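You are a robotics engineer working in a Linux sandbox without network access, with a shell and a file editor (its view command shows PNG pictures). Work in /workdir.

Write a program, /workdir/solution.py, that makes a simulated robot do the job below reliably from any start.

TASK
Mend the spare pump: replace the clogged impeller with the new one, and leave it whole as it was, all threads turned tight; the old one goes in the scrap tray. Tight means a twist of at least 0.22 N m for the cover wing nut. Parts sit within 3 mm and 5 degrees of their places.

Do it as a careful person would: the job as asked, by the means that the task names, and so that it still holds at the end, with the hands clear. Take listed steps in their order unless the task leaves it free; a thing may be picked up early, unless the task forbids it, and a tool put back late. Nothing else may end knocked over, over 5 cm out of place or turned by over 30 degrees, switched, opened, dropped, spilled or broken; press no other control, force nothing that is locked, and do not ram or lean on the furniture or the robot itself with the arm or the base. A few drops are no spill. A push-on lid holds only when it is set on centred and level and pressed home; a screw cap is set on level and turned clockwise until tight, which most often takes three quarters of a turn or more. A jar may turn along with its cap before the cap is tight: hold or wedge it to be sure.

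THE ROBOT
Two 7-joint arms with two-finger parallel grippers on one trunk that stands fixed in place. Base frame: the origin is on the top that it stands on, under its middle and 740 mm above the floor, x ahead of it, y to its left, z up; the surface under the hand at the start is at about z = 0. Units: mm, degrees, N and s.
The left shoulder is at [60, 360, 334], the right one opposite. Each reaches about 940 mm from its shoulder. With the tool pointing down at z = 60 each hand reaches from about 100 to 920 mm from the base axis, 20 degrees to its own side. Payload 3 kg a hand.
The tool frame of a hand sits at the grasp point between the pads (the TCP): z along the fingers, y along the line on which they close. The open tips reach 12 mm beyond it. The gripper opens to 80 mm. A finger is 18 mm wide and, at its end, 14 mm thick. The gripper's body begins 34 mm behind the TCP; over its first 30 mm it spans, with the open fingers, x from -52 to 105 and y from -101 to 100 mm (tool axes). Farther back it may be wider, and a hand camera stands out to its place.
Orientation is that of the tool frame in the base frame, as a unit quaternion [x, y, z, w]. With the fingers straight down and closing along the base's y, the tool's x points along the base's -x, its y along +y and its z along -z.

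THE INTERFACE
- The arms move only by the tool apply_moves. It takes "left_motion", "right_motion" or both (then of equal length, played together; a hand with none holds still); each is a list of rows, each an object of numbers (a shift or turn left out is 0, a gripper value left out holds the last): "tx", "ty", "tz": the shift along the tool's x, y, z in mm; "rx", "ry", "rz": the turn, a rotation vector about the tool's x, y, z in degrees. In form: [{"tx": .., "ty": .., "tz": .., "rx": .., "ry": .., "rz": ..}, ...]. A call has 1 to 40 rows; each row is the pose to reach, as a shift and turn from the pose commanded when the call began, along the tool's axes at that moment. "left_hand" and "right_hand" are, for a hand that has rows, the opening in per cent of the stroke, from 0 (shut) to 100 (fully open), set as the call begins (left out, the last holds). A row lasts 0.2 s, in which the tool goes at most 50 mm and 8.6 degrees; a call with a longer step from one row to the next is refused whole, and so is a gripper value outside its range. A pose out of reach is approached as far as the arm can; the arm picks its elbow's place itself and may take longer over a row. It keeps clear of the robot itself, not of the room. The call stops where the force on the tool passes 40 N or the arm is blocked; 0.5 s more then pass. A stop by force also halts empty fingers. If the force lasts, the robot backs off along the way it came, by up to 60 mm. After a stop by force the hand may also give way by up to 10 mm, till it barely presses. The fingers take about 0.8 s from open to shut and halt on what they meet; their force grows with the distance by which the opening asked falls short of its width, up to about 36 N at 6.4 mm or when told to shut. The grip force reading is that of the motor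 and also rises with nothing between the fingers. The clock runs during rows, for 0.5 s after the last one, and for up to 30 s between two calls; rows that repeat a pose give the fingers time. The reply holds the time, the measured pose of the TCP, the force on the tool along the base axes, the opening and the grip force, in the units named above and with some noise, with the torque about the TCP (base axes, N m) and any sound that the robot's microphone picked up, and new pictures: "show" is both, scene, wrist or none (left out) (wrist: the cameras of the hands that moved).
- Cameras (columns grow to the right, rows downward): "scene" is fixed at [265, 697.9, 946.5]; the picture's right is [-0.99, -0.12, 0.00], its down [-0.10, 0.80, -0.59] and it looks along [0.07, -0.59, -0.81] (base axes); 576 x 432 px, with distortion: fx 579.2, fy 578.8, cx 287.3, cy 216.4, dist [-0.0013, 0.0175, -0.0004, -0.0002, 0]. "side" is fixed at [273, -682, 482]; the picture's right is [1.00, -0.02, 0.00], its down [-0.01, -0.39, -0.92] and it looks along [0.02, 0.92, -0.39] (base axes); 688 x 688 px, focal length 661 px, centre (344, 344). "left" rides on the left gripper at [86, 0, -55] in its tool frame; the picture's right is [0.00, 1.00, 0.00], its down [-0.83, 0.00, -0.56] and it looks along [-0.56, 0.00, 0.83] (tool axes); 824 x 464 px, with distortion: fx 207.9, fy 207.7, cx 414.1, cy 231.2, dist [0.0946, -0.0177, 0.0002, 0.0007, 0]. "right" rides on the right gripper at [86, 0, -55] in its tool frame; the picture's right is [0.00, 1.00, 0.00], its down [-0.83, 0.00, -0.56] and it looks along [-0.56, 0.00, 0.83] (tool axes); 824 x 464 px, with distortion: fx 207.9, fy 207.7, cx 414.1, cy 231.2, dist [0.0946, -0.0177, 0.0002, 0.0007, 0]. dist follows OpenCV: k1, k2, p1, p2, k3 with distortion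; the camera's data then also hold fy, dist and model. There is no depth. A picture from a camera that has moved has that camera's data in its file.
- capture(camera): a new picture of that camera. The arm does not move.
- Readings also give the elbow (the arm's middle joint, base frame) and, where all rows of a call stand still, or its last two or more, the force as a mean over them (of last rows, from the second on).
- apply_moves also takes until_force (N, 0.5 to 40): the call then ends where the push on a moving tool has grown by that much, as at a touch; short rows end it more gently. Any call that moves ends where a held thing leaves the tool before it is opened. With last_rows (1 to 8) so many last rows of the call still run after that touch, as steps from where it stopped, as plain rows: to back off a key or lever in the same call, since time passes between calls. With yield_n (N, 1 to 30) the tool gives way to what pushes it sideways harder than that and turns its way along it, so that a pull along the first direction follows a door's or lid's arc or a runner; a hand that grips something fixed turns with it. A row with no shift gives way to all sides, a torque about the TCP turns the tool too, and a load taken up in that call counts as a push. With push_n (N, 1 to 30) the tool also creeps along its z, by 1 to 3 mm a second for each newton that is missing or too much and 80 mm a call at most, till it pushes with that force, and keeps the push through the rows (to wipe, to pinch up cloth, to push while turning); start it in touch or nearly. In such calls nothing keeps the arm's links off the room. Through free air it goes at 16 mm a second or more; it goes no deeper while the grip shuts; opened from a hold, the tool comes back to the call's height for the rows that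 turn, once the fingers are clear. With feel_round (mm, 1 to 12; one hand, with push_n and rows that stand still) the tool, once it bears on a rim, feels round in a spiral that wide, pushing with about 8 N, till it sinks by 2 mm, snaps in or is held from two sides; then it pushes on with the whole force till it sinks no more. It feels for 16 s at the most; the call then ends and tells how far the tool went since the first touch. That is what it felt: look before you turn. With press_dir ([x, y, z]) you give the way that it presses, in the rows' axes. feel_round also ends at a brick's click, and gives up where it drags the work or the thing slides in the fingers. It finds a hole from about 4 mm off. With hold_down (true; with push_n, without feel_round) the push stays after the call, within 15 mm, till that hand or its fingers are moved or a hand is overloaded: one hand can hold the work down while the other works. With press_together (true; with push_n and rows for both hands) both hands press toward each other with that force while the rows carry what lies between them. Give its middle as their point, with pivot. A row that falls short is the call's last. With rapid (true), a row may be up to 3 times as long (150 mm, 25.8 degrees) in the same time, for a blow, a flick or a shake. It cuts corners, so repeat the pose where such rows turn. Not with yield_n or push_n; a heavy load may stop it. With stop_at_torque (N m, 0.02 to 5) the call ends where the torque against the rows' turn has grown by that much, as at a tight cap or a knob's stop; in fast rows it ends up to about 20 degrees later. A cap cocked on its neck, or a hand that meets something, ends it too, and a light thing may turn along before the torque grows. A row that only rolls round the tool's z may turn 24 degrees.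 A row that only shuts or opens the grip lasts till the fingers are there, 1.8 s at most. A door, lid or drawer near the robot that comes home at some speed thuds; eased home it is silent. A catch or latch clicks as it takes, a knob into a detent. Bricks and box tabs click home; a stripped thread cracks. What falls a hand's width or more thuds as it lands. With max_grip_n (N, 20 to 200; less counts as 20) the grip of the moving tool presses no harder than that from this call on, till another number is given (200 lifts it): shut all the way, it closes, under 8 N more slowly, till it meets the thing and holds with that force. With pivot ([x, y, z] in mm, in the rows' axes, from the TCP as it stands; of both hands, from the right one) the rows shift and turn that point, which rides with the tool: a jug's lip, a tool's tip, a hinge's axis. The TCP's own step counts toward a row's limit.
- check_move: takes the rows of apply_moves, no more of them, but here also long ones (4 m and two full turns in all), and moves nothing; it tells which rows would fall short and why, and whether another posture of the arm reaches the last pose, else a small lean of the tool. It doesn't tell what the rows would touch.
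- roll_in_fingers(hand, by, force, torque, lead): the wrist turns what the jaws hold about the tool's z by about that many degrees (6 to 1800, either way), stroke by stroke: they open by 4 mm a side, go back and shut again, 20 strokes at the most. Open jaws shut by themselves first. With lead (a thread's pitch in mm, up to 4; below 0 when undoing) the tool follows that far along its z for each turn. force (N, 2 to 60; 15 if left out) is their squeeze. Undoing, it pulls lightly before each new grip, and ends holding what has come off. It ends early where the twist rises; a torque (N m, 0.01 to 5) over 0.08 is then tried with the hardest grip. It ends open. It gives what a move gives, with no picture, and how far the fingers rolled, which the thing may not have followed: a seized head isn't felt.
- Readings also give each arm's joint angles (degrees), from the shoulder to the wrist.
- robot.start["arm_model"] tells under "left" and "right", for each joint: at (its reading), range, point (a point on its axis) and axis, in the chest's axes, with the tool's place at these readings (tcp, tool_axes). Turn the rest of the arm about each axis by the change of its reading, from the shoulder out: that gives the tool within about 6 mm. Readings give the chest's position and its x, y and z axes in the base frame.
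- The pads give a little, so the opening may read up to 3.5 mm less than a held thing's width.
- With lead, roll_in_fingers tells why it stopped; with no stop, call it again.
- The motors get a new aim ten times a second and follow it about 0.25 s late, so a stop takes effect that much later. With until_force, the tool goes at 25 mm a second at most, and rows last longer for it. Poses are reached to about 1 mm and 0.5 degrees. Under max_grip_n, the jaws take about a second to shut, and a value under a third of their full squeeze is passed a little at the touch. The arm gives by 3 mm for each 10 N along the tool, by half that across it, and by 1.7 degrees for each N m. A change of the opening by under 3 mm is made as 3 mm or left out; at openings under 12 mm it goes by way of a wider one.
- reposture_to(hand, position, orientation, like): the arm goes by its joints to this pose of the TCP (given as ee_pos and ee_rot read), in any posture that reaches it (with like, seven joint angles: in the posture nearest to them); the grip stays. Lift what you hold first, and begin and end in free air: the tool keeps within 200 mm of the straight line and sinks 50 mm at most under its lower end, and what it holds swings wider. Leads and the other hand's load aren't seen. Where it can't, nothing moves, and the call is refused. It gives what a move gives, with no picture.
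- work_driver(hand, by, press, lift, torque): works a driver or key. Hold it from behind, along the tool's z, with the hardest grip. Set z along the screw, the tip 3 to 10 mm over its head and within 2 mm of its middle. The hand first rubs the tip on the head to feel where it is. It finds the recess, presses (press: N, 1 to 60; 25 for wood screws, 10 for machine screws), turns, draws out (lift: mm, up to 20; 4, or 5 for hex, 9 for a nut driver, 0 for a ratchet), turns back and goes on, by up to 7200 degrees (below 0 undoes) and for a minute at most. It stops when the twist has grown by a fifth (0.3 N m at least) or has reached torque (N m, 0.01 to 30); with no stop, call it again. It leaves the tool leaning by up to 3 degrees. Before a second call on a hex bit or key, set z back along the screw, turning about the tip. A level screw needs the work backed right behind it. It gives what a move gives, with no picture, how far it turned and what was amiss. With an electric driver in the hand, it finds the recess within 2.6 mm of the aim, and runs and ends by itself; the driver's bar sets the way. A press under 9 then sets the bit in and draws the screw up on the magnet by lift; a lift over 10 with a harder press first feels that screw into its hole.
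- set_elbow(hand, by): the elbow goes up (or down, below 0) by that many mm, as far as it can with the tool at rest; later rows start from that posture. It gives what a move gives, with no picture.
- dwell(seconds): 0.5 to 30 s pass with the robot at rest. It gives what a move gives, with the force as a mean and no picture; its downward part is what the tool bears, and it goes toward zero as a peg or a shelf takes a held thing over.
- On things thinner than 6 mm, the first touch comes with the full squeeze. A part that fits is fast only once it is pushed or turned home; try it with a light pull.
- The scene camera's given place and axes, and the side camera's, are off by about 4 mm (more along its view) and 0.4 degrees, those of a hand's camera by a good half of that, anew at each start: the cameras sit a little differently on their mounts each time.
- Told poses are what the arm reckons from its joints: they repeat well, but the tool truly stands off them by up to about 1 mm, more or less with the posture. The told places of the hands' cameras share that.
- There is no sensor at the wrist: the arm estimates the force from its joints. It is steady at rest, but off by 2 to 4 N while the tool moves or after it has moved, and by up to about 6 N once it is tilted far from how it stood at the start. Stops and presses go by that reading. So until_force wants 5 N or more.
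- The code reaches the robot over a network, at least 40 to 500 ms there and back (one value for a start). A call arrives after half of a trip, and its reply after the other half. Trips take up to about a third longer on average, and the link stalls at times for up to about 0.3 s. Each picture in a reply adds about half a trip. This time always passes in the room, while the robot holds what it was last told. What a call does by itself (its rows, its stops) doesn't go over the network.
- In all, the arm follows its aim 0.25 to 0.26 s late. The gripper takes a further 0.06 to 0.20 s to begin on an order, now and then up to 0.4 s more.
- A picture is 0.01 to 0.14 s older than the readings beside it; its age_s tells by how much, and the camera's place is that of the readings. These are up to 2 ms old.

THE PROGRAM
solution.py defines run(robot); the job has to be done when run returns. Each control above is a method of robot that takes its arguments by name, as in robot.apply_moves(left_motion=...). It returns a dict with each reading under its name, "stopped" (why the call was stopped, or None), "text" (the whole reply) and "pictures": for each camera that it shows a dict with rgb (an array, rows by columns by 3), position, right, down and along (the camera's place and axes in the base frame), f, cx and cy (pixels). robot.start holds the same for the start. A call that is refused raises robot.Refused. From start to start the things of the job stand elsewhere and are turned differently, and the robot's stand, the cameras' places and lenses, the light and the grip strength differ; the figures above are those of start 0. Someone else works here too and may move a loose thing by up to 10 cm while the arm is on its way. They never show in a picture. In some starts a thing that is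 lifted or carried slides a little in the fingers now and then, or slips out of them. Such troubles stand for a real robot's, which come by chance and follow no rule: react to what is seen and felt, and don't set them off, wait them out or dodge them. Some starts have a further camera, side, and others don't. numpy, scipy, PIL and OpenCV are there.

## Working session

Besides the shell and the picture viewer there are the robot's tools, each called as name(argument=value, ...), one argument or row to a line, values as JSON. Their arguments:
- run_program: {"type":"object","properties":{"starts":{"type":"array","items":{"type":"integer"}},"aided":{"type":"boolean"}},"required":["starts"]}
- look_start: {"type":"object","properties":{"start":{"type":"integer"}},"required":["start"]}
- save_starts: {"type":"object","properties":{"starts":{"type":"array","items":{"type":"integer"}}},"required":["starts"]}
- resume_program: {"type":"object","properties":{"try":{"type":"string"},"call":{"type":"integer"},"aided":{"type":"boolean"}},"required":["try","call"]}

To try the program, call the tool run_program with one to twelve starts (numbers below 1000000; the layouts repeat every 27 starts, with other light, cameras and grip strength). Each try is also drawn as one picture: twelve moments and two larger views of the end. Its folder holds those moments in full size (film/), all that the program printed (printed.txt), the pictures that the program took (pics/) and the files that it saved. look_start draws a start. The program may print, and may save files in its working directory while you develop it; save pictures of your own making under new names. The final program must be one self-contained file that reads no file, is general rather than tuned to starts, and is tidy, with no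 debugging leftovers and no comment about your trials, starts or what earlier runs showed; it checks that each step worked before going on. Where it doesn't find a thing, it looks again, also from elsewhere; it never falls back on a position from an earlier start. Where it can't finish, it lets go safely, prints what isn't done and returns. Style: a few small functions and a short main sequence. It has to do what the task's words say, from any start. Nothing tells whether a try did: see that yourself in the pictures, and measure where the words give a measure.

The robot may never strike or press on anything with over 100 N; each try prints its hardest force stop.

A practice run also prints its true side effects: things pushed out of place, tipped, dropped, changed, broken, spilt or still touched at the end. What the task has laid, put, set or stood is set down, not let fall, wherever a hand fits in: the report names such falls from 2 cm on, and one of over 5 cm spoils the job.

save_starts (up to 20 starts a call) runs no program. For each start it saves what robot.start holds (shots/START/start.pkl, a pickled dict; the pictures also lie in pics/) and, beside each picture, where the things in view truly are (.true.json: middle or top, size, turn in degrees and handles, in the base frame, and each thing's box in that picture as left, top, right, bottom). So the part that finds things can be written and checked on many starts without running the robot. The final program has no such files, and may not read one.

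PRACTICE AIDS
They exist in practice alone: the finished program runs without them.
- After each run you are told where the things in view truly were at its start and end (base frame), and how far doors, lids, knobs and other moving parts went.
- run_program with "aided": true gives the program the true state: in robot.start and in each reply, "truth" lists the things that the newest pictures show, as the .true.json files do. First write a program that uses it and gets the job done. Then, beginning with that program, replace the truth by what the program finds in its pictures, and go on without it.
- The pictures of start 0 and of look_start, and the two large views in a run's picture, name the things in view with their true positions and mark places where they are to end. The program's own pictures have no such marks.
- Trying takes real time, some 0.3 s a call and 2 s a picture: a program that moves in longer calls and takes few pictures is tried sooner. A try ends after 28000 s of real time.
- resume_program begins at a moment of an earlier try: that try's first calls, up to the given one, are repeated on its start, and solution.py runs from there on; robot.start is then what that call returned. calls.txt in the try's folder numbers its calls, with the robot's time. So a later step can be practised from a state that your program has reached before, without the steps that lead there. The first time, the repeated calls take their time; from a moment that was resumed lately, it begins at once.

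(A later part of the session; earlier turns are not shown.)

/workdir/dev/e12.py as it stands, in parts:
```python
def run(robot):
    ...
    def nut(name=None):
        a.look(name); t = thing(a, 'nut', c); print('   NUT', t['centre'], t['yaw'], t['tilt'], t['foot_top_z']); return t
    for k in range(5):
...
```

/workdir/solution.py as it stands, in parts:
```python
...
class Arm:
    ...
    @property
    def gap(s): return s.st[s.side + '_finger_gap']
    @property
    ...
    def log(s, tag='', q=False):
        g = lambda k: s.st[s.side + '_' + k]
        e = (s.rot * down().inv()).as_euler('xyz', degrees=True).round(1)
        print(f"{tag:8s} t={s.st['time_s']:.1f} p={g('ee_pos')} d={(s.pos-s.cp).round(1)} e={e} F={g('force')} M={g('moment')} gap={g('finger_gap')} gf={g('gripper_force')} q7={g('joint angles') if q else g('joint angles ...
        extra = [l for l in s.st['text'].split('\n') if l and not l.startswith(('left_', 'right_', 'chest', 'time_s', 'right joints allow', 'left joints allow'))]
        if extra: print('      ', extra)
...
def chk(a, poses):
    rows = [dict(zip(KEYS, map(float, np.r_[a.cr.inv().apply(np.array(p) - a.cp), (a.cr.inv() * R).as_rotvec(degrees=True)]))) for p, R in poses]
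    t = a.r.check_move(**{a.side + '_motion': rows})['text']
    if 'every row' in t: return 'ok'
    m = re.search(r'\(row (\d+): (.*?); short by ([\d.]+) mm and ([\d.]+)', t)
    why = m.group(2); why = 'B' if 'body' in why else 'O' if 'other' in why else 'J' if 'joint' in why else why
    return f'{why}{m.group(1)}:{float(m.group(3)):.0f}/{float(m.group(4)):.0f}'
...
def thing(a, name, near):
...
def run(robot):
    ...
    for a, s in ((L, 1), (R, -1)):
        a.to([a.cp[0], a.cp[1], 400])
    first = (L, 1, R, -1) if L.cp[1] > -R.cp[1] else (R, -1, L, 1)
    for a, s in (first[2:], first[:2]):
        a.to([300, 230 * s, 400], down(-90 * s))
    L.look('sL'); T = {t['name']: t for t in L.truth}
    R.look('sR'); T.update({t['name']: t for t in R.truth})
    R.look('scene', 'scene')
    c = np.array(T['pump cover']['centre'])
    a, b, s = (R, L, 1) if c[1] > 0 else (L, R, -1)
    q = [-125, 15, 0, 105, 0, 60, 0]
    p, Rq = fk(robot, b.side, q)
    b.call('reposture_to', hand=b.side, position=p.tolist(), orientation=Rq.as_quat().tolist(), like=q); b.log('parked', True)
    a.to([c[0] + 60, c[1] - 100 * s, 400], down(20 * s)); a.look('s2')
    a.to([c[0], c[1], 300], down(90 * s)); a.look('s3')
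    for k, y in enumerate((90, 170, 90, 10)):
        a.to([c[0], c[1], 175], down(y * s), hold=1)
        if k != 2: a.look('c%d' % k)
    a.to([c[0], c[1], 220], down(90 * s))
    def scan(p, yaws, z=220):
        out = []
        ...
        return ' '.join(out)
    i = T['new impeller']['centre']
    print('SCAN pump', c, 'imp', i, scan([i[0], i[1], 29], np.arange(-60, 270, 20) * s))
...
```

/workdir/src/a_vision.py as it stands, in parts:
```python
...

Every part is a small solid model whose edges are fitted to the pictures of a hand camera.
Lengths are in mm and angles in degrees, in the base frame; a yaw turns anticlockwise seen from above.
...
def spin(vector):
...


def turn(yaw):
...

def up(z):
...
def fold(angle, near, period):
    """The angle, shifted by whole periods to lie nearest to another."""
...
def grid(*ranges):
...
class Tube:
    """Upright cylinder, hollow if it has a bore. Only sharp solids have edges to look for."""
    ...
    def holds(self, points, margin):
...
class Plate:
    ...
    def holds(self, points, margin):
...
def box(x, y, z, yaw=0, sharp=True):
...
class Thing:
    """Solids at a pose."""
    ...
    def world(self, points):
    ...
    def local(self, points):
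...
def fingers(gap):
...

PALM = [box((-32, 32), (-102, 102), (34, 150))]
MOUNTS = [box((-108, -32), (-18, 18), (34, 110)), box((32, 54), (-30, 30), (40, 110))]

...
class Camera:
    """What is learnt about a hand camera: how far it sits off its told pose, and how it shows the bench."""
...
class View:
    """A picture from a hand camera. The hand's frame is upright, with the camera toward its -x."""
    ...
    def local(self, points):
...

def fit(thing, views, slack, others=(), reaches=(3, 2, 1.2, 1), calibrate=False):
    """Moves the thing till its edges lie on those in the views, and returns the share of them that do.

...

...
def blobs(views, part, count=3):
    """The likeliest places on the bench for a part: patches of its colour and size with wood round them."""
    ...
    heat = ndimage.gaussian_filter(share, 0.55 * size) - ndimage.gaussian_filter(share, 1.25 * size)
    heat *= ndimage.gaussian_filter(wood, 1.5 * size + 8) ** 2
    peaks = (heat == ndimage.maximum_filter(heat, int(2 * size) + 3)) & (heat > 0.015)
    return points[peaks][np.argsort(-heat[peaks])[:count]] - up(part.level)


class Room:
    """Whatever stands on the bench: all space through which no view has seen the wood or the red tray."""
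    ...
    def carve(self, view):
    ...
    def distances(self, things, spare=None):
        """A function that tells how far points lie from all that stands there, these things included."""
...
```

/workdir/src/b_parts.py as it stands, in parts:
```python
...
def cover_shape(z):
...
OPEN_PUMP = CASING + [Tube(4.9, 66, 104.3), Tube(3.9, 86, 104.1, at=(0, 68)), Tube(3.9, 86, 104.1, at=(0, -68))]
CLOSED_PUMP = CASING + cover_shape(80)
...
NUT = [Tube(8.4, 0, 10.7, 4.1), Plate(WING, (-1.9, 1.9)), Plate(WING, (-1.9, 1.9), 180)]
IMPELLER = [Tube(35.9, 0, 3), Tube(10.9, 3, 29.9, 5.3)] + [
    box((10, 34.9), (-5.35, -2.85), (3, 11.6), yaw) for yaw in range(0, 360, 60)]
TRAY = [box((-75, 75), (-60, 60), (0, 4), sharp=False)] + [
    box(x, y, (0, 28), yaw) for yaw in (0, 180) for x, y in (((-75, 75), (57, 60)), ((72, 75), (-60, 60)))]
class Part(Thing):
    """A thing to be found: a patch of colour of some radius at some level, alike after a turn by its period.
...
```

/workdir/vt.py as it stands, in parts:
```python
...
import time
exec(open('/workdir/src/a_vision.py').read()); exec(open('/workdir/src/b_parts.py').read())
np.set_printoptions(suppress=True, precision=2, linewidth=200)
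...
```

View /workdir/v/a.png

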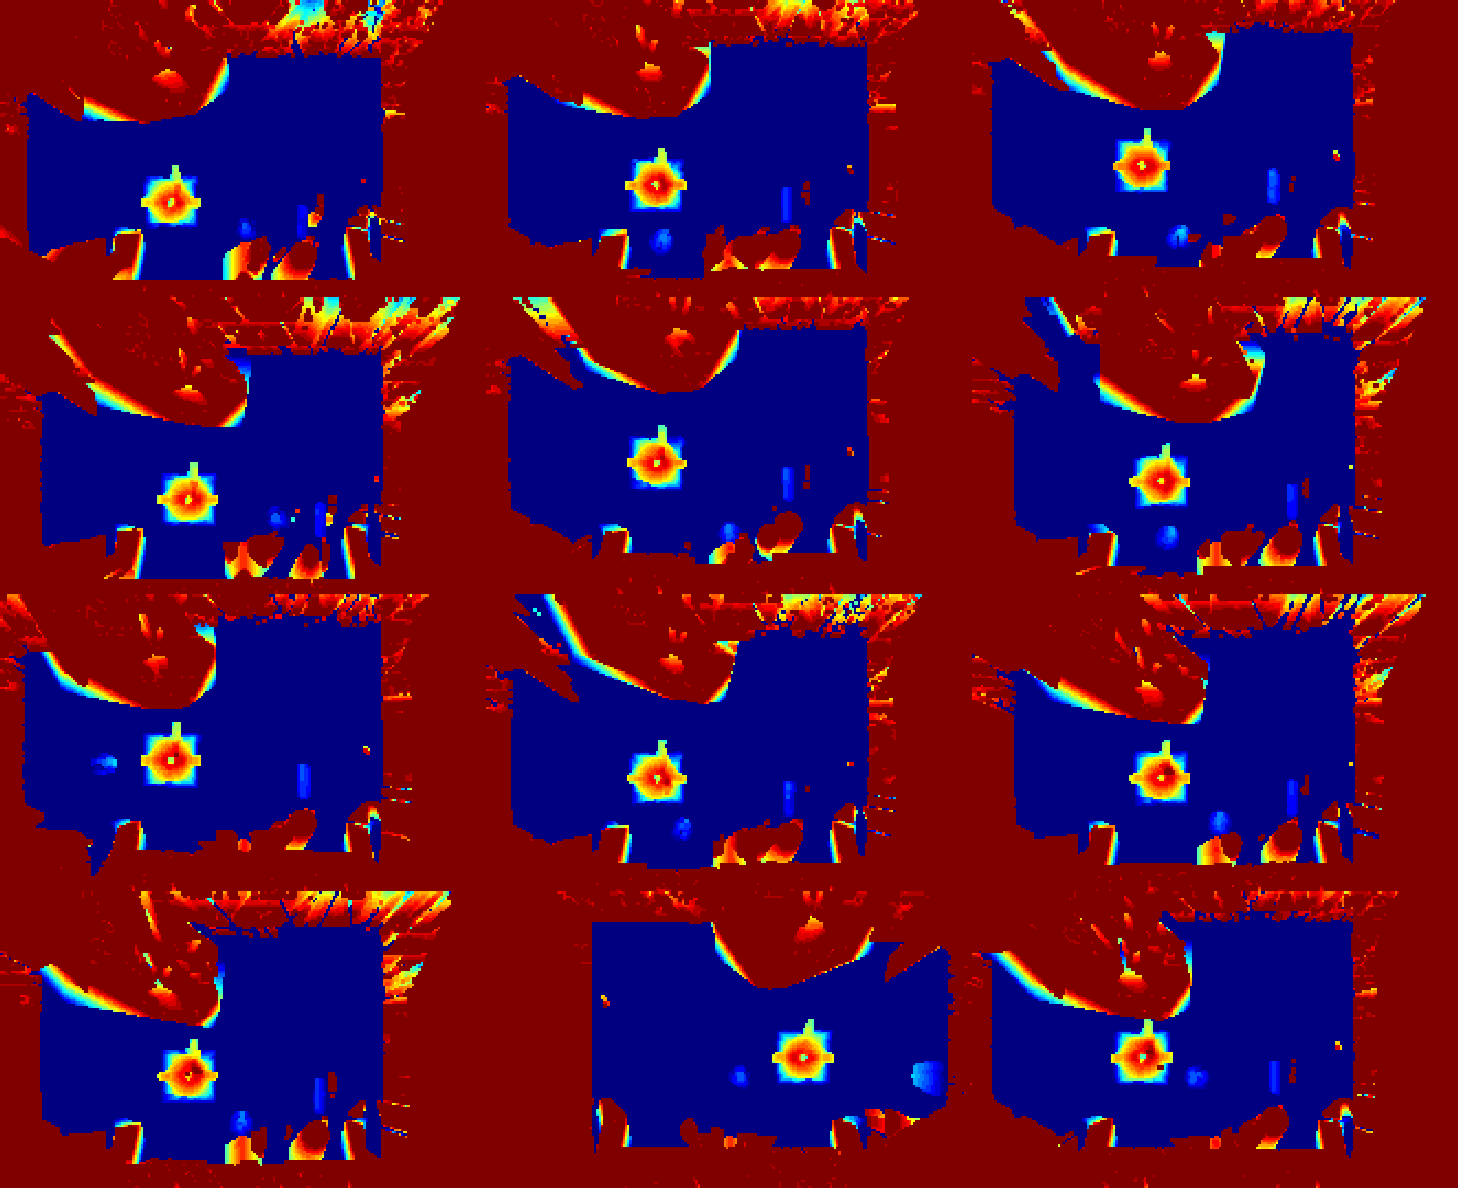

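View /workdir/v/b.png

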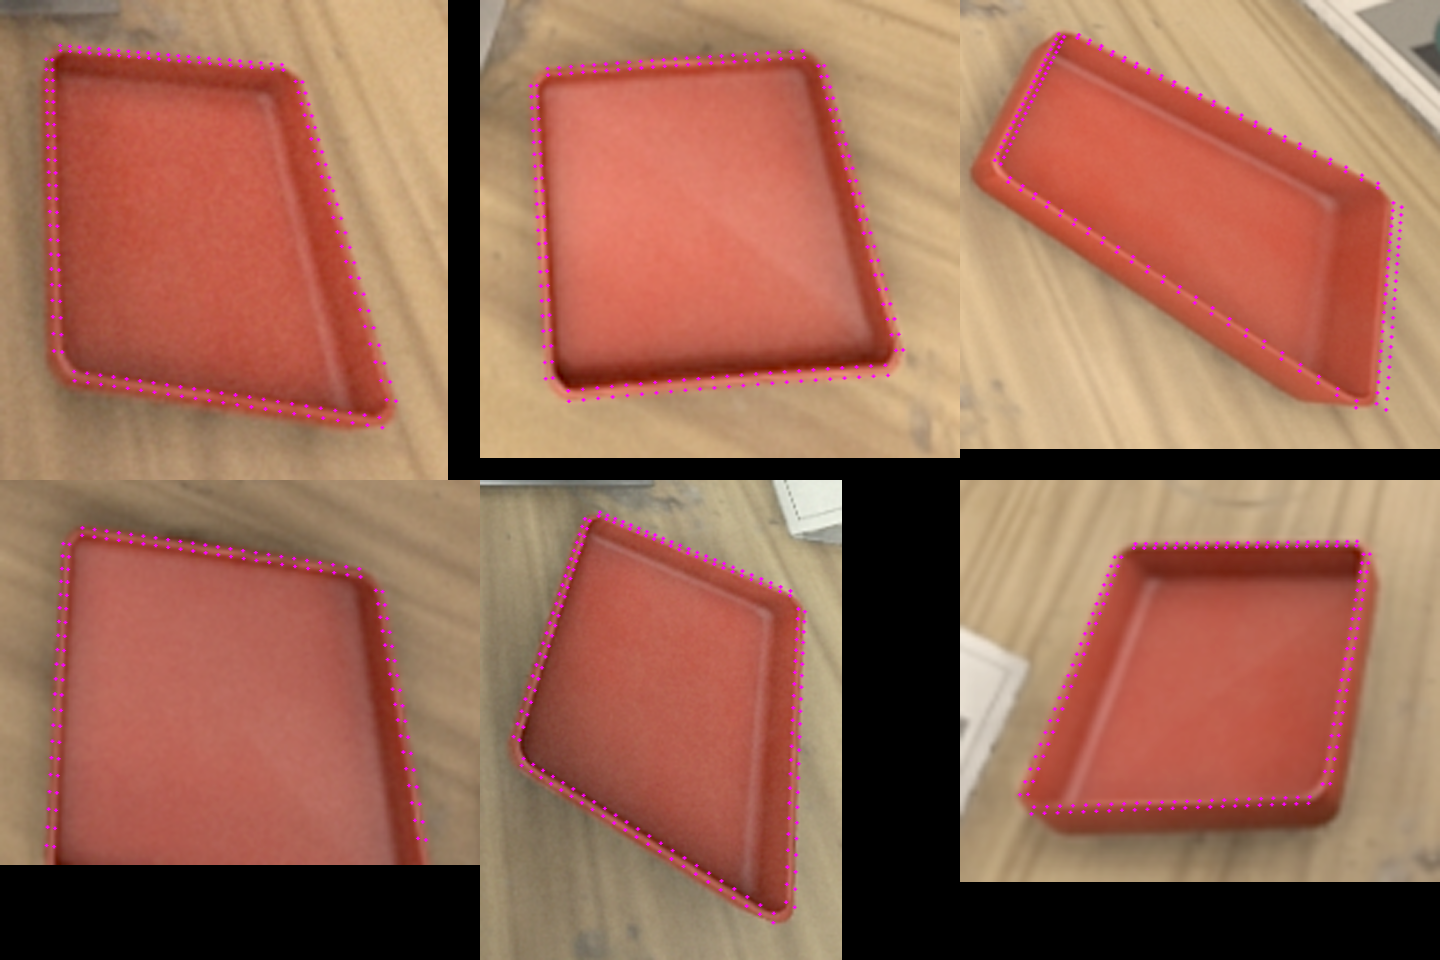

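```bash
cd /workdir && python3 - <<'EOF'
s=open('src/a_vision.py').read()
s=s.replace('''    heat *= ndimage.gaussian_filter(wood, 1.5 * size + 8) ** 2
    peaks = (heat == ndimage.maximum_filter(heat, int(2 * size) + 3)) & (heat > 0.015)
''','''    peaks = heat == ndimage.maximum_filter(heat, int(2 * size) + 3)
    heat *= ndimage.gaussian_filter(wood, 1.5 * size + 8) ** 2
    peaks &= heat > 0.015
''')
s=s.replace('''PALM = [box((-32, 32), (-102, 102), (34, 150))]
MOUNTS''','''PALM = [box((-32, 32), (-102, 102), (34, 150))]
BRACKETS''')
open('src/a_vision.py','w').write(s)
EOF
grep -h -m3 "every row" -r runs/*/printed.txt | head -3
cat > src/c_arm.py <<'EOF'


# ---------------------------------------------------------------- moving

FLIP = np.diag([-1.0, 1.0, -1.0])
TRAVEL = 180
STOWED = [-125, 30, 0, 85, 0, 65, 0]


class Trouble(Exception):
    """A step didn't work."""


class Arm:
    """Moves are reckoned from the measured pose, so that each one makes up for what the last fell short."""

    def __init__(self, robot, side):
        self.robot, self.side, self.state, self.camera = robot, side, robot.start, Camera()
        self.inward = 90 if side == 'right' else -90

    def read(self, name):
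        return np.array(self.state[f'{self.side}_{name}'], float)

    @property
    def hand(self):
        axes = Rotation.from_quat(self.read('ee_rot')).as_matrix() @ FLIP
        return Thing(fingers(self.read('finger_gap')) + PALM, self.read('ee_pos'), axes)

    def angles(self, axes):
        """Lean and yaw of an orientation, with the yaw counted as the wrist can turn."""
        lean = np.cross(up(1), axes[:, 2])
        lean *= Thing([], axes=axes).tilt / max(np.linalg.norm(lean), 1e-9)
        return lean + up(fold(Thing([], axes=spin(-lean) @ axes).yaw, self.inward, 360))

    def rows(self, poses):
        hand = self.hand
        return [np.r_[hand.local(pos) @ FLIP, Rotation.from_matrix(hand.axes.T @ axes).as_rotvec(degrees=True) @ FLIP]
                for pos, axes in poses]

    def path(self, start, end, step=40):
        a, b = (np.r_[pos, self.angles(axes)] for pos, axes in (start, end))
        count = int(max(np.linalg.norm((b - a)[:3]) / step, np.linalg.norm((b - a)[3:]) / 8)) + 1
        return [(p[:3], spin([p[3], p[4], 0]) @ turn(p[5])) for p in np.linspace(a, b, count + 1)[1:]]

    def motion(self, rows):
        return {f'{self.side}_motion': [dict(zip(('tx', 'ty', 'tz', 'rx', 'ry', 'rz'), map(float, r))) for r in rows]}

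    def reaches(self, *poses):
        here = (self.hand.pos, self.hand.axes)
        way = [p for a, b in zip((here, *poses), poses) for p in self.path(a, b, 100)[::-6][::-1]]
        return 'every row' in self.robot.check_move(**self.motion(self.rows(way)))['text']

    def play(self, rows, gap=None, **options):
        """Runs rows in the tool's axes; tells why they were stopped, if they were."""
        if gap is not None:
            options[f'{self.side}_hand'] = float(gap / 0.8)
        self.state = self.robot.apply_moves(**self.motion(rows), **options)
        return self.state['stopped']

    def go(self, pos, axes=None, within=4.0, gap=None):
        """Goes straight to a pose through free air."""
        axes = turn(self.hand.yaw) if axes is None else axes
        for _ in range(5):
            way = self.path((self.hand.pos, self.hand.axes), (pos, axes))
            if self.play(self.rows(way[:20] + way[:20][-1:] * (within < 1)), gap):
                raise Trouble(self.state['stopped'])
            if len(way) <= 20 and np.linalg.norm(self.hand.pos - pos) < within:
                return
        if np.linalg.norm(self.hand.pos - pos) > within + 1:
            raise Trouble(f"the {self.side} arm can't reach {np.round(pos)}")

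    def travel(self, pos, axes, gap=None):
        """Goes to a pose by way of a height that clears the pump."""
        here = self.hand.pos
        if np.linalg.norm((pos - here)[:2]) > 25 or abs(self.angles(axes)[2] - self.angles(self.hand.axes)[2]) > 20:
            height = max(here[2], pos[2], TRAVEL)
            if here[2] < height - 10:
                self.go(np.r_[here[:2], height])
            if pos[2] < height - 10:
                self.go(np.r_[pos[:2], height], axes, gap=gap)
        self.go(pos, axes, gap=gap)

    def push(self, depth, force=6, step=2):
        """Goes down (or up, below 0) till the force has grown by so much; tells whether it did."""
        count = int(min(abs(depth) / step, 39)) + 1
        way = np.r_[up(-depth) @ self.hand.axes @ FLIP, 0, 0, 0]
        return bool(self.play([way * k / count for k in range(1, count + 1)], until_force=force))

    def roll(self, yaw, rise=0.0, rest=0):
        count = int(abs(yaw) / 15) + 1
        return self.play([np.array([0, 0, -rise, 0, 0, -yaw]) * min(1, k / count) for k in range(1, count + rest + 1)])

    def grip(self, gap):
        self.play([np.zeros(6)], gap)

    def look(self):
        self.play([np.zeros(6)], show='wrist')
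        return View(self.state['pictures'][self.side], self.camera, self.hand)

    def stow(self):
        """Swings the arm out to its own side, away from the work."""
        model = self.robot.start['arm_model'][self.side]
        pos, axes = np.array(model['tcp'], float), np.array(model['tool_axes']).T
        for angle, at, axis, point in list(zip(STOWED, model['at'], model['axis'], model['point']))[::-1]:
            swing = spin(np.array(axis) * (angle - at))
            pos, axes = swing @ (pos - point) + point, swing @ axes
        self.state = self.robot.reposture_to(
            hand=self.side, position=(pos + self.robot.start['chest position']).tolist(),
            orientation=Rotation.from_matrix(axes).as_quat().tolist(), like=STOWED)
EOF
cat > src/d_job.py <<'EOF'


# ---------------------------------------------------------------- finding and handling parts

GOOD = 0.6
ON_A_TOP, IN_FINGERS, ON_A_STUD = (20, 20, 0, 0, 0, 20), (5, 0.3, 0, 0, 0, 3), (0.3, 0.3, 3, 0, 0, 20)
LOOKOUTS = [(300, 230, -90), (300, -230, 90), (420, 0, 0), (260, 0, 90), (260, 400, 90), (260, -400, -90)]


class Bench:
    """The working arm, and what it knows of the things before it."""

    def __init__(self, robot):
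        self.robot, self.room, self.arm = robot, Room(), None
        self.pump = Part('pump', CLOSED_PUMP, 'teal', 56, 90, 360)
        self.tray = Part('scrap tray', TRAY, 'red', 70, 12, 180)
        self.cover = Part('cover', cover_shape(0), 'teal', 56, 14, 180, 42.5, 38, 64, (0, 0, 80))
        self.cap = Part('shaft cap', [Tube(10.4, 0, 15.6)], 'red', 11, 10, 0, 13.2, 20.5, 40, (0, 0, 96.5))
        self.old, self.new = (Part(name, IMPELLER, colour, 36, 6, 60, 29.5, 21, 38, (0, 0, 66))
                              for name, colour in (('clogged impeller', 'wood'), ('new impeller', 'brass')))
        self.nuts = [Part('wing nut', NUT, 'black', 12, 10, 180, 13.5, 16, 28, (0, y, 94)) for y in (68, -68)]
        self.parts = [self.pump, self.tray, self.cover, self.cap, self.old, self.new, *self.nuts]
        self.held = self.grasp = None

    def others(self, part):
        """The things that may hide a part."""
        hidden = [part] + [self.cover] * (self.pump.shape is CLOSED_PUMP and part is not self.cover)
        return [p for p in self.parts if p.host and p not in hidden and (p, part) != (self.pump, self.cover)]

    def look(self):
        view = self.arm.look()
        if self.held:
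            self.held.pos, self.held.axes = view.hand.world(self.grasp.pos), view.hand.axes @ self.grasp.axes
        elif view.hand.pos[2] > TRAVEL - 10:
            self.room.carve(view)
        return view

    def refit(self, part, view, slack=ON_A_TOP, reaches=(3, 2, 1.2, 1)):
        """Fits a part where it is thought to be, and takes along what rides on it; tells whether it is there."""
        before = Thing([], part.pos, part.axes)
        slack = (*slack[:5], slack[5] if part.period else 0)
        if fit(part, [view], slack, self.others(part), reaches) < GOOD:
            part.pos, part.axes = before.pos, before.axes
            return False
        self.carry_riders(part, before)
        return True

    def carry_riders(self, host, before):
        for part in self.parts:
            if part.host is host:
                part.pos, part.axes = host.world(before.local(part.pos)), host.axes @ before.axes.T @ part.axes

    def recognise(self, part, view, places):
        """Tries the part at these places, turned every way, and keeps the best fit if that is good."""
        before, tries = Thing([], part.pos, part.axes), []
        others = [p for p in self.others(part) if p.host is not part]
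        for place in places:
            for yaw in np.arange(-part.period / 2, part.period / 2 + 1, 15):
                trial = Thing(part.shape, place, turn(before.yaw + yaw))
                tries.append((fit(trial, [view], ON_A_TOP, others, (6, 3, 1.5)), trial))
        if tries:
            best = max(tries, key=lambda t: t[0])[1]
            part.pos, part.axes = best.pos, turn(fold(best.yaw, before.yaw, part.period or 1))
            self.carry_riders(part, before)
            if self.refit(part, view):
                return True
            moved, part.pos, part.axes = Thing([], part.pos, part.axes), before.pos, before.axes
            self.carry_riders(part, moved)
        return False

    def guesses(self, part, views):
        """Places where the views suggest the part, leaving out those of its like."""
        like = [p for p in self.parts if p.host and p is not part and p.colour == part.colour and p.host is not part]
        return [place for place in blobs(views, part, 4)
                if all(np.linalg.norm((place - p.pos)[:2]) > p.radius for p in like)]

    def inspect(self, part, place):
        """Looks for the part from above a place; tells whether it is found."""
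        for height, yaw in ((TRAVEL + part.level, self.arm.inward), (300, self.arm.inward), (400, 0)):
            pose = np.r_[max(place[0], 200), place[1], height], turn(yaw)
            if self.arm.reaches(pose):
                self.arm.travel(*pose)
                view = self.look()
                near = [p for p in self.guesses(part, [view]) if np.linalg.norm((p - place)[:2]) < 150]
                return bool(part.host) and self.refit(part, view) or self.recognise(part, view, near)
        return False

    def locate(self, part, views=()):
        """Finds a part that stands on the bench: where it was last seen, or else by looking round."""
        found, views, tried = part.host and self.inspect(part, part.pos), list(views), []
        lookouts = [(np.array([x, y, 400.0]), turn(yaw)) for x, y, yaw in LOOKOUTS]
        while not found:
            fresh = [p for p in (self.guesses(part, views) if views else [])
                     if all(np.linalg.norm(p - t) > 60 for t in tried)][:1]
            if fresh and len(tried) < len(views):
                tried += fresh
                found = self.inspect(part, fresh[0])
            elif not lookouts:
                raise Trouble(f'the {part.name} is nowhere to be seen')
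            elif self.arm.reaches(lookout := lookouts.pop(0)):
                self.arm.travel(*lookout)
                views.append(self.look())
        part.host = 'bench'

    def survey(self):
        """Looks over the bench with both hands, picks the arm that faces the pump, and finds everything."""
        arms = [Arm(self.robot, side) for side in ('left', 'right')]
        for arm in arms:
            arm.go(np.r_[arm.hand.pos[:2], 400])
        for arm in sorted(arms, key=lambda a: a.hand.pos[1] * a.inward, reverse=True):
            arm.go(np.array([300, -230 * np.sign(arm.inward), 400]), turn(arm.inward))
        views = [arm.look() for arm in arms]
        for view in views:
            self.room.carve(view)
        places = self.guesses(self.pump, views)
        self.arm, idle = arms if places and places[0][1] < 0 else arms[::-1]
        idle.stow()
        self.locate(self.pump, views)
        for part in (self.cover, self.cap, self.old, *self.nuts):
            part.host, part.pos = self.pump, self.pump.world(part.seat)
            part.axes = self.pump.axes @ turn(90 * (part in self.nuts))
        self.calibrate()
        self.locate(self.tray, views)
        self.locate(self.new, views)

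    def calibrate(self):
        """Learns how the camera sits on the hand from views of the pump from several sides."""
        for _ in range(3):
            views, before = [], Thing([], self.pump.pos, self.pump.axes)
            for height, yaw in ((300, 0), (TRAVEL, -80), (TRAVEL, 0), (TRAVEL, 80)):
                pose = self.pump.pos + up(height), turn(self.arm.inward + yaw)
                if self.arm.reaches(pose):
                    self.arm.go(*pose)
                    views.append(self.look())
            score = len(views) > 2 and fit(self.pump, views, ON_A_TOP, self.nuts, (5, 3, 2, 1.2, 1), calibrate=True)
            self.carry_riders(self.pump, before)
            if score > 0.75:
                return
            self.arm.camera.mount = np.zeros(6)
            self.locate(self.pump)
        raise Trouble("the pump can't be measured")

    def hand_points(self, gap):
        points = grid(range(-108, 55, 6), range(-102, 103, 6), range(-12, 48, 6)).reshape(-1, 3)
        return points[Thing(fingers(gap) + PALM + BRACKETS).holds(points, 0.5)]

    def first_reached(self, poses, sweep=0):
        """The first of these poses of the hand that the arm can go down to, and turn at by the sweep."""
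        for pos, axes in poses:
            if self.arm.reaches((np.r_[pos[:2], TRAVEL], axes), (pos, axes), (pos, turn(sweep) @ axes)):
                return pos, axes
        raise Trouble(f"the arm can't get at {np.round(poses[0][0])}")

    def roomiest(self, part, pos, yaws):
        """The orientation, out of these yaws, that leaves the hand most room round a part at a place."""
        room = self.room.distances([p for p in self.others(part) if p is not self.held], part)
        points, yaws = self.hand_points(part.opening), [fold(yaw, self.arm.inward, 360) for yaw in yaws]
        merit = lambda yaw: min(room(points @ turn(yaw).T + pos).min(), 20) - 0.02 * abs(yaw - self.arm.inward)
        return self.first_reached([(pos, turn(yaw)) for yaw in sorted(yaws, key=merit, reverse=True)])[1]

    def free_spot(self, part):
        """A pose of the hand at which it can set the part on the bench, with room to spare, near the pump."""
        room = self.room.distances(self.others(part))
        spots = grid(range(220, 540, 20), range(-500, 501, 20), [part.grip]).reshape(-1, 3)
        merit = np.minimum(room(spots * [1, 1, 0]) - part.radius, 70) - 0.08 * np.linalg.norm(spots - self.pump.pos, axis=1)
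        points = self.hand_points(part.opening)
        poses = [(spot, turn(self.arm.inward + yaw)) for spot in spots[np.argsort(-merit)[:150]] for yaw in (0, -45, 45)]
        roomy = [(pos, axes) for pos, axes in poses if room(points @ axes.T + pos).min() > 20]
        return self.first_reached(roomy or poses)

    def close_on(self, part, axes, slack=ON_A_TOP):
        """Lowers the open hand round the part, looking as it goes, and shuts it; tells whether it holds the part."""
        arm = self.arm
        arm.travel(part.pos + up(part.grip + 28), axes, part.opening)
        if not self.refit(part, self.look(), slack):
            return False
        arm.go(part.pos + up(part.grip + 25), axes, 0.9)
        arm.push(arm.hand.pos[2] - part.pos[2] - part.grip, 8, 5)
        if arm.hand.pos[2] > part.pos[2] + part.grip + 2 or not self.refit(part, self.look(), slack):
            return False
        arm.go(part.pos + up(part.grip), axes, 0.6)
        arm.grip(0)
        if abs(arm.read('finger_gap') - part.width) > 2.5:
            arm.grip(part.opening)
            return False
        self.held = part
        self.grasp = Thing([], arm.hand.local(part.pos), arm.hand.axes.T @ part.axes)
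        return True

    def check_grasp(self, view):
        """Measures how the held part sits in the fingers."""
        if not self.refit(self.held, view, IN_FINGERS):
            raise Trouble(f'the {self.held.name} is not held as it was')
        self.grasp = Thing([], view.hand.local(self.held.pos), view.hand.axes.T @ self.held.axes)

    def let_go(self, host, rise=35):
        part, hand = self.held, self.arm.hand
        part.pos, part.axes = hand.world(self.grasp.pos), turn(Thing([], axes=hand.axes @ self.grasp.axes).yaw)
        part.host, self.held = host, None
        self.arm.grip(part.opening)
        self.arm.go(self.arm.hand.pos + up(rise))

    def pick_up(self, part):
        """Takes a part from the bench."""
        for _ in range(4):
            self.locate(part)
            yaws = part.yaw + np.array([0, 180]) if part in self.nuts else range(0, 360, 10)
            if self.close_on(part, self.roomiest(part, part.pos + up(part.grip), yaws)):
                part.host = 'hand'
                return
        raise Trouble(f"the {part.name} can't be picked up")

    def set_down(self, pos, axes, host, floor=0):
        """Stands the held part on a top, from a pose of the hand."""
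        part, arm = self.held, self.arm
        arm.travel(pos + up(35), axes)
        self.check_grasp(self.look())
        arm.go(np.r_[pos[:2], floor - self.grasp.pos[2] + 6])
        for _ in range(3):
            arm.push(10)
            if arm.hand.world(self.grasp.pos)[2] < floor + 1.5:
                break
        self.let_go(host)
        part.pos[2] = floor
        if not self.refit(part, self.look()):
            self.locate(part)

    def lay_aside(self):
        self.set_down(*self.free_spot(self.held), 'bench')

    def watch_pump(self, place, axes, gap=None):
        """Brings the hand to a place in the pump's frame, and makes sure of the pump from there."""
        for _ in range(3):
            self.arm.travel(self.pump.world(place), axes, gap)
            view = self.look()
            if self.refit(self.pump, view):
                return view
            self.locate(self.pump)
        raise Trouble("the pump can't be seen well enough")

    def take_off(self, part, rise, force):
        """Grips a part on the pump and draws it straight off."""
        for _ in range(3):
            axes = turn(self.arm.inward)
            view = self.watch_pump(part.seat + up(part.grip + 45), axes, part.opening)
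            if self.recognise(part, view, [part.pos]) and self.close_on(part, axes):
                if not self.arm.push(-rise, force, 3) or not self.arm.push(-rise, force, 3):
                    part.host = 'hand'
                    return
                self.let_go(self.pump)
        raise Trouble(f"the {part.name} doesn't come off")

    def put_on(self, part, yaw, entry, depth):
        """Lowers the held part over its pin, whose tip it meets at the entry height, till its foot is at the depth."""
        arm = self.arm
        for _ in range(3):
            axes = turn(self.pump.yaw + yaw - self.grasp.yaw)
            place = np.r_[part.seat[:2], entry]
            self.check_grasp(self.watch_pump(place + up(12 - self.grasp.pos[2]), axes))
            axes = turn(self.pump.yaw + yaw - self.grasp.yaw)
            arm.go(self.pump.world(place + up(3)) - axes @ self.grasp.pos, axes, 0.4)
            arm.push(entry - depth + 7)
            if arm.hand.world(self.grasp.pos)[2] > depth + 1.6:
                arm.play([np.zeros(6)] * 3, push_n=10, feel_round=4)
            if arm.hand.world(self.grasp.pos)[2] < depth + 1.6:
                return
        raise Trouble(f"the {part.name} doesn't go on")


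# ---------------------------------------------------------------- wing nuts

PITCH, THREAD, TIGHT = 1.25, 7.0, 0.75


def view_nut(bench, nut):
    """Measures the height and the turn of a nut on its stud."""
    yaws = [bench.arm.inward + np.sign(bench.arm.inward) * k for k in (0, 15, 30, 45, -15, -30)]
    _, axes = bench.first_reached([(bench.pump.world(nut.seat + up(23)), turn(yaw)) for yaw in yaws])
    for _ in range(3):
        view = bench.watch_pump(nut.seat + up(55), axes, nut.opening)
        trials = [Thing(NUT, bench.pump.world(nut.seat + up(z)), turn(yaw)) for z in (1, 6) for yaw in range(0, 180, 20)]
        best = max(trials, key=lambda t: fit(t, [view], ON_A_STUD, bench.others(nut)))
        nut.pos, nut.axes = best.pos, best.axes
        if bench.refit(nut, view, ON_A_STUD):
            return nut.pos[2] - nut.seat[2]
    raise Trouble("a wing nut isn't to be seen on its stud")


def crank(bench, nut, angle):
    """Spins the nut by stirring its wings round with the shut fingers; tells whether it met resistance."""
    arm, way = bench.arm, np.sign(angle)
    axes, centre = turn(arm.hand.yaw), bench.pump.world(nut.seat)
    radii = np.arange(0, 40, 0.1)[:, None]

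    def at(bearing, rise=0.0):
        ray = radii * (turn(bearing)[:, 0] @ axes)
        beside = np.linalg.norm(np.maximum(np.abs(ray[:, :2]) - [9, 14], 0), axis=1) > 10
        return centre + axes @ ray[beside.argmax()] + up(max(nut.pos[2] - centre[2] + rise, 0) + 23), axes

    start = nut.yaw + 90
    arm.go(at(start)[0] + up(28), axes, 0.9, gap=0)
    if arm.push(28, 8, 5) and arm.hand.pos[2] > at(start)[0][2] + 3:
        return True
    steps = np.linspace(0, angle + 40 * way, int(abs(angle) / 30) + 3)[1:]
    for part in np.array_split(steps, len(steps) // 38 + 1):
        stopped = arm.play(arm.rows([at(start + a, a / 360 * PITCH) for a in part]), until_force=8)
        if stopped:
            break
    bearing = np.degrees(np.arctan2(*(arm.hand.pos - centre)[1::-1]))
    arm.go(np.r_[at(bearing - 20 * way)[0][:2], arm.hand.pos[2]])
    arm.go(arm.hand.pos + up(28))
    return bool(stopped)


def grip_nut(bench, nut, sweep):
    """Shuts the hand on the nut's hub, turned so that the wrist can go on by the sweep."""
    near = bench.arm.inward - sweep / 2
    yaws = [fold(nut.yaw, near, 180) + half + skew for skew in (0, 8, -8, 16, -16) for half in (0, 180, -180)]
    poses = [(nut.pos + up(nut.grip), turn(yaw)) for yaw in yaws if abs(yaw - near) < 130]
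    return bench.close_on(nut, bench.first_reached(poses, sweep)[1], ON_A_STUD)


def unscrew(bench, nut):
    """Loosens a nut, spins it to the end of its thread and lifts it off."""
    arm, stuck = bench.arm, True
    for _ in range(8):
        height = view_nut(bench, nut)
        if stuck and height < 2:
            if grip_nut(bench, nut, 75):
                arm.roll(75, 0.2)
                bench.let_go(bench.pump)
                stuck = False
        elif stuck or height < THREAD - 0.6:
            angle = max((THREAD + 0.6 - height) / PITCH * 360, 180)
            stuck = crank(bench, nut, fold(arm.inward * 1.4 - nut.yaw, angle, 180))
        elif grip_nut(bench, nut, 0):
            stuck = arm.push(-8, 7)
            if not stuck:
                nut.host = 'hand'
                return
            bench.let_go(bench.pump)
    raise Trouble("a wing nut doesn't come off")


def start_thread(bench, nut):
    """Sets the held nut on its stud and turns it till a light pull shows that the thread has taken."""
    arm, tip = bench.arm, nut.seat[2] + THREAD
    yaws = [arm.inward + 85 + k for k in (0, 15, -15, 30, -30, -45, -60, -90)]
    for _ in range(3):
        pos, axes = bench.first_reached([(bench.pump.world(nut.seat + up(20)), turn(yaw)) for yaw in yaws], -85)
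        bench.put_on(nut, Thing([], axes=axes @ bench.grasp.axes).yaw - bench.pump.yaw, 105, tip)
        arm.roll(0, -1)
        arm.roll(-85, -0.3)
        if arm.push(-6, 6):
            bench.let_go(bench.pump)
            return
    raise Trouble("a wing nut doesn't take its thread")


def wrench(bench, nut):
    """Turns the gripped nut clockwise in small steps; tells whether the twist rose to a tight nut's."""
    arm = bench.arm
    arm.roll(0, rest=3)
    aim, idle, twists = arm.hand.yaw, arm.read('moment')[2], [0.0]
    while len(twists) < 17 and np.mean(twists[-2:]) < TIGHT and not arm.roll(-5, rest=2):
        aim -= 5
        twists.append((fold(arm.hand.yaw - aim, 0, 360) / 1.7 + arm.read('moment')[2] - idle) / 2)
    arm.roll(4)
    bench.let_go(bench.pump)
    return np.mean(twists[-2:]) >= TIGHT


def run_down(bench, nut):
    for _ in range(5):
        height = view_nut(bench, nut)
        if crank(bench, nut, -(max(height, 0) / PITCH + 1.5) * 360) and view_nut(bench, nut) < 1:
            return
    raise Trouble("a wing nut doesn't run down to the cover")


def tighten(bench, nut):
    for _ in range(4):
        view_nut(bench, nut)
        if grip_nut(bench, nut, -75) and wrench(bench, nut):
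            return
    raise Trouble("a wing nut doesn't get tight")


# ---------------------------------------------------------------- the job

def open_pump(bench):
    for nut in bench.nuts:
        unscrew(bench, nut)
        bench.lay_aside()
    bench.take_off(bench.cover, 36, 20)
    bench.pump.shape = OPEN_PUMP
    bench.lay_aside()
    bench.take_off(bench.cap, 15, 40)
    bench.lay_aside()


def scrap_impeller(bench):
    old, tray = bench.old, bench.tray
    bench.locate(tray)
    bench.take_off(old, 42, 20)
    bench.phase = old.yaw - bench.pump.yaw
    pos = tray.pos + up(4 + old.grip)
    bench.set_down(pos, bench.roomiest(old, pos, range(0, 360, 10)), tray, 4)


def fit_impeller(bench):
    bench.pick_up(bench.new)
    bench.put_on(bench.new, fold(bench.phase, bench.arm.inward + bench.grasp.yaw - bench.pump.yaw, 60), 105, 66)
    bench.let_go(bench.pump)


def fit_cap(bench):
    arm, cap = bench.arm, bench.cap
    bench.pick_up(cap)
    bench.put_on(cap, arm.inward + bench.grasp.yaw - bench.pump.yaw, 105, 97.5)
    for force in (22, 30, 38):
        arm.push(14, force, 1)
        if 'snap' in arm.state['text']:
            break
    bench.let_go(bench.pump)


def fit_cover(bench):
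    bench.pick_up(bench.cover)
    bench.put_on(bench.cover, 0, 101, 80)
    bench.let_go(bench.pump)
    bench.pump.shape = CLOSED_PUMP


def fit_nuts(bench):
    for nut in bench.nuts:
        bench.pick_up(nut)
        start_thread(bench, nut)
        run_down(bench, nut)
    for nut in bench.nuts:
        tighten(bench, nut)


STEPS = [Bench.survey, open_pump, scrap_impeller, fit_impeller, fit_cap, fit_cover, fit_nuts]


def run(robot):
    bench = Bench(robot)
    for step in STEPS:
        step(bench)
    bench.arm.go(bench.arm.hand.pos + up(120))
EOF
cat > dev/hook.py <<'EOF'


# ================= development hook (not part of the final program)
import pickle, json, time, traceback, sys, os
np.set_printoptions(suppress=True, precision=1, linewidth=250)
_LOG = open('log.txt', 'w'); _S = dict(n=0, truth=[], pic=0, views=[])
def log(*a): print(*a, file=_LOG, flush=True)
def _who():
    names = [f.name for f in traceback.extract_stack()[:-2] if f.name not in ('play', 'call', '<module>', 'run', '_run', 'wrapped', '<lambda>', '<listcomp>')]
    return '>'.join(names[-3:])
class _Robot:
    def __init__(s, r): s.r, s.start, s.Refused = r, r.start, r.Refused
    def __getattr__(s, name):
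        def call(**kw):
            res = getattr(s.r, name)(**kw); _S['n'] += 1
            if name == 'check_move':
                if 'every row' not in res['text']: log('   check', res['text'][:200].replace('\n', ' '))
                return res
            side = kw.get('hand') or ('left' if 'left_motion' in kw else 'right')
            if res.get('truth') is not None and res.get('pictures'): _S['truth'] = res['truth']
            if side + '_ee_pos' not in res: return res
            g = lambda k: res[side + '_' + k]
            h = Thing([], axes=Rotation.from_quat(g('ee_rot')).as_matrix() @ FLIP)
            extra = [l[:160] for l in res['text'].split('\n') if l and not l.startswith(('left_', 'right_', 'chest', 'time_s', 'right joints allow', 'left joints allow', 'Picture', 'picture'))]
            extra = [l.replace('the force on the tool changed by as much as was asked', 'TOUCH').split('; the commanded')[0] for l in extra]
            log(f"#{_S['n']} {res['time_s']:.1f} {_who()} p={g('ee_pos')} y={h.yaw:.1f} t={h.tilt:.1f} F={g('force')} Mz={g('moment')[2]} gap={g('finger_gap')}", extra or '')
            for cam, p in (res.get('pictures') or {}).items():
                _S['pic'] += 1
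                b = _S.get('bench')
                _S['views'].append(dict(n=_S['n'], cam=cam, ee_pos=g('ee_pos'), ee_rot=g('ee_rot'), gap=g('finger_gap'), truth=res.get('truth'), who=_who(),
                    meta={k: v for k, v in p.items() if k != 'rgb'}, mount=b.arm.camera.mount.copy() if b and b.arm else np.zeros(6), wood=b.arm.camera.wood if b and b.arm else None))
            return res
        return call
_NAMES = {'pump': 'pump cover', 'scrap tray': 'scrap', 'cover': 'pump cover', 'wing nut': 'cover wing nut'}
def _truth(part):
    c = [t for t in _S['truth'] if t['name'] == _NAMES.get(part.name, part.name)]
    if not c or (part.name == 'pump' and part.shape is not CLOSED_PUMP): return ''
    t = min(c, key=lambda t: np.linalg.norm(np.array(t.get('centre', t.get('top'))[:2]) - part.pos[:2]))
    p = np.r_[t.get('centre', t.get('top'))[:2], t.get('foot_top_z', [0])[0] - 80 * (part.name == 'pump')]
    off = {'pump': 90, 'cover': 90}.get(part.name, 21.8 if 'imp' in part.name else 0)
    e = part.pos - p
    return f"err={e} eyaw={fold(part.yaw - t['yaw'] - off, 0, part.period or 1):.0f} tilt={t.get('tilt')}" + (' !!' if np.abs(e).max() > 2.5 or t.get('tilt', 0) > 2 else '')
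_fit = fit
def fit(thing, views, slack, *a, **k):
    q = _fit(thing, views, slack, *a, **k)
    if isinstance(thing, Part): log(f"      FIT {thing.name} q={q:.2f} at {thing.pos} yaw={thing.yaw:.1f} tilt={thing.tilt:.1f}", _truth(thing), 'mount', np.round(views[0].camera.mount, 2).tolist()) if k.get('calibrate') else log(f"      FIT {thing.name} q={q:.2f} at {thing.pos} yaw={thing.yaw:.1f} tilt={thing.tilt:.1f}", _truth(thing))
    return q
_init = Bench.__init__
def _binit(s, robot): _init(s, robot); _S['bench'] = s
Bench.__init__ = _binit
_run = run
def run(robot):
    t0 = time.process_time()
    try: _run(_Robot(robot))
    except Exception:
        log(traceback.format_exc()); print('FAILED', traceback.format_exc()[-400:])
    pickle.dump(_S['views'], open('views.pkl', 'wb'))
    log('END cpu', round(time.process_time() - t0))
EOF
cat > build.sh <<'EOF'
#!/bin/bash
cd /workdir; cat src/a_vision.py src/b_parts.py src/c_arm.py src/d_job.py > solution.py
[ "$1" = final ] || cat dev/hook.py "$@" >> solution.py
python3 -c "import ast;ast.parse(open('solution.py').read())" && wc -l solution.py
EOF
chmod +x build.sh; ./build.sh
```

```text
-68 -1 {'stopped': None, 'text': 'every row is in reach', 'every row is in reach': '', 'truth': [{'name': 'new impeller', 'centre': [139.0, -84.0, 15.0], 'size': [72.0, 69.0, 30.0], 'yaw': -174.0, 'tilt': 0, 'foot_top_z': [0.0, 30.0]}, {'name': 'pump cover', 'centre': [195.0, 150.0, 106.0], 'size': [164.0, 112.0, 51.0], 'yaw': -90.0, 'tilt': 0, 'foot_top_z': [80.0, 131.0]}, {'name': 'shaft cap', 'centre': [195.0, 150.0, 105.0], 'size': [21.0, 21.0, 16.0], 'yaw': -90.0, 'tilt': 0, 'foot_top_z': [97.0, 113.0]}, {'name': 'cover wing nut', 'centre': [195.0, 218.0, 105.0], 'size': [39.0, 17.0, 23.0], 'yaw': -90.0, 'tilt': 0, 'foot_top_z': [94.0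, 116.0]}, {'name': 'cover wing nut', 'centre': [195.0, 82.0, 105.0], 'size': [39.0, 17.0, 23.0], 'yaw': -90.0, 'tilt': 0, 'foot_top_z': [94.0, 116.0]}, {'name': 'clogged impeller', 'centre': [195.0, 150.0, 81.0], 'size': [72.0, 69.0, 30.0], 'yaw': -90.0, 'tilt': 0, 'foot_top_z': [66.0, 96.0]}, {'name': 'scrap', 'top': [260.0, -103.0, 4.0], 'size': [144.0, 114.0], 'yaw': -92.0}, {'name': 'spare pump body', 'centre': [208.0, 150.0, 53.0], 'size': [160.0, 177.0, 106.0], 'yaw': -90.0, 'tilt': 0, 'foot_top_z': [0.0, 106.0]}, {'name': 'scrap tray', 'centre': [260.0, -103.0, 14.0], 'size': [150.0, 120.0, 28.0], 'yaw': -92.0, 'tilt': 0, 'foot_top_z': [0.0, 28.0]}, {'name': 'penlight', 'centre': [140.0, -210.0, 11.0], 'size': [95.0, 26.0, 22.0], 'yaw': 1.0, 'tilt': 0, 'foot_top_z': [0.0, 22.0]}, {'name': 'pump leaflet', 'centre': [522.0, 96.0, 133.0], 'size': [420.0, 193.0, 265.0], 'yaw': -98.0, 'tilt': 0, 'foot_top_z': [0.0, 265.0]}, {'name': 'grease tub', 'centre': [-20.0, -170.0, 35.0], 'size': [96.0, 96.0, 70.0], 'yaw': -86.0, 'tilt': 0, 'foot_top_z': [0.0, 71.0]}]}
0 -1 {'stopped': None, 'text': 'every row is in reach', 'every row is in reach': '', 'truth': [{'name': 'new impeller', 'centre': [139.0, -84.0, 15.0], 'size': [72.0, 69.0, 30.0], 'yaw': -174.0, 'tilt': 0, 'foot_top_z': [0.0, 30.0]}, {'name': 'pump cover', 'centre': [195.0, 150.0, 106.0], 'size': [164.0, 112.0, 51.0], 'yaw': -90.0, 'tilt': 0, 'foot_top_z': [80.0, 131.0]}, {'name': 'shaft cap', 'centre': [195.0, 150.0, 105.0], 'size': [21.0, 21.0, 16.0], 'yaw': -90.0, 'tilt': 0, 'foot_top_z': [97.0, 113.0]}, {'name': 'cover wing nut', 'centre': [195.0, 218.0, 105.0], 'size': [39.0, 17.0, 23.0], 'yaw': -90.0, 'tilt': 0, 'foot_top_z': [94.0, 116.0]}, {'name': 'cover wing nut', 'centre': [195.0, 82.0, 105.0], 'size':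 [39.0, 17.0, 23.0], 'yaw': -90.0, 'tilt': 0, 'foot_top_z': [94.0, 116.0]}, {'name': 'clogged impeller', 'centre': [195.0, 150.0, 81.0], 'size': [72.0, 69.0, 30.0], 'yaw': -90.0, 'tilt': 0, 'foot_top_z': [66.0, 96.0]}, {'name': 'scrap', 'top': [260.0, -103.0, 4.0], 'size': [144.0, 114.0], 'yaw': -92.0}, {'name': 'spare pump body', 'centre': [208.0, 150.0, 53.0], 'size': [160.0, 177.0, 106.0], 'yaw': -90.0, 'tilt': 0, 'foot_top_z': [0.0, 106.0]}, {'name': 'scrap tray', 'centre': [260.0, -103.0, 14.0], 'size': [150.0, 120.0, 28.0], 'yaw': -92.0, 'tilt': 0, 'foot_top_z': [0.0, 28.0]}, {'name': 'pump leaflet', 'centre': [522.0, 96.0, 133.0], 'size': [420.0, 193.0, 265.0], 'yaw': -98.0, 'tilt': 0, 'foot_top_z': [0.0, 265.0]}, {'name': 'penlight', 'centre': [140.0, -210.0, 11.0], 'size': [95.0, 26.0, 22.0], 'yaw': 1.0, 'tilt': 0, 'foot_top_z': [0.0, 22.0]}, {'name': 'grease tub', 'centre': [-20.0, -170.0, 35.0], 'size': [96.0, 96.0, 70.0], 'yaw': -86.0, 'tilt': 0, 'foot_top_z': [0.0, 71.0]}]}
-68 -1 {'stopped': None, 'text': 'every row is in reach', 'every row is in reach': '', 'truth': [{'name': 'new impeller', 'centre': [119.0, -11.0, 15.0], 'size': [72.0, 69.0, 30.0], 'yaw': -34.0, 'tilt': 0, 'foot_top_z': [0.0, 30.0]}, {'name': 'pump cover', 'centre': [195.0, 200.0, 106.0], 'size': [164.0, 112.0, 51.0], 'yaw': -90.0, 'tilt': 0, 'foot_top_z': [80.0, 131.0]}, {'name': 'cover wing nut', 'centre': [195.0, 268.0, 105.0], 'size': [39.0, 17.0, 23.0], 'yaw': -90.0, 'tilt': 0, 'foot_top_z': [94.0, 116.0]}, {'name': 'cover wing nut', 'centre': [195.0, 132.0, 105.0], 'size': [39.0, 17.0, 23.0], 'yaw': -90.0, 'tilt': 0, 'foot_top_z': [94.0, 116.0]}, {'name': 'scrap', 'top': [272.0, 9.0, 4.0], 'size': [144.0, 114.0], 'yaw': -96.0}, {'name': 'spare pump body', 'centre': [208.0, 200.0, 53.0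], 'size': [160.0, 177.0, 106.0], 'yaw': -90.0, 'tilt': 0, 'foot_top_z': [0.0, 106.0]}, {'name': 'scrap tray', 'centre': [272.0, 9.0, 14.0], 'size': [150.0, 120.0, 28.0], 'yaw': -96.0, 'tilt': 0, 'foot_top_z': [0.0, 28.0]}, {'name': 'penlight', 'centre': [140.0, -160.0, 11.0], 'size': [95.0, 26.0, 22.0], 'yaw': 1.0, 'tilt': 0, 'foot_top_z': [0.0, 22.0]}, {'name': 'grease tub', 'centre': [-20.0, -120.0, 35.0], 'size': [96.0, 96.0, 70.0], 'yaw': -86.0, 'tilt': 0, 'foot_top_z': [0.0, 71.0]}, {'name': 'pump leaflet', 'centre': [557.0, 267.0, 133.0], 'size': [420.0, 193.0, 265.0], 'yaw': -79.0, 'tilt': 0, 'foot_top_z': [0.0, 265.0]}]}
959 solution.py
```

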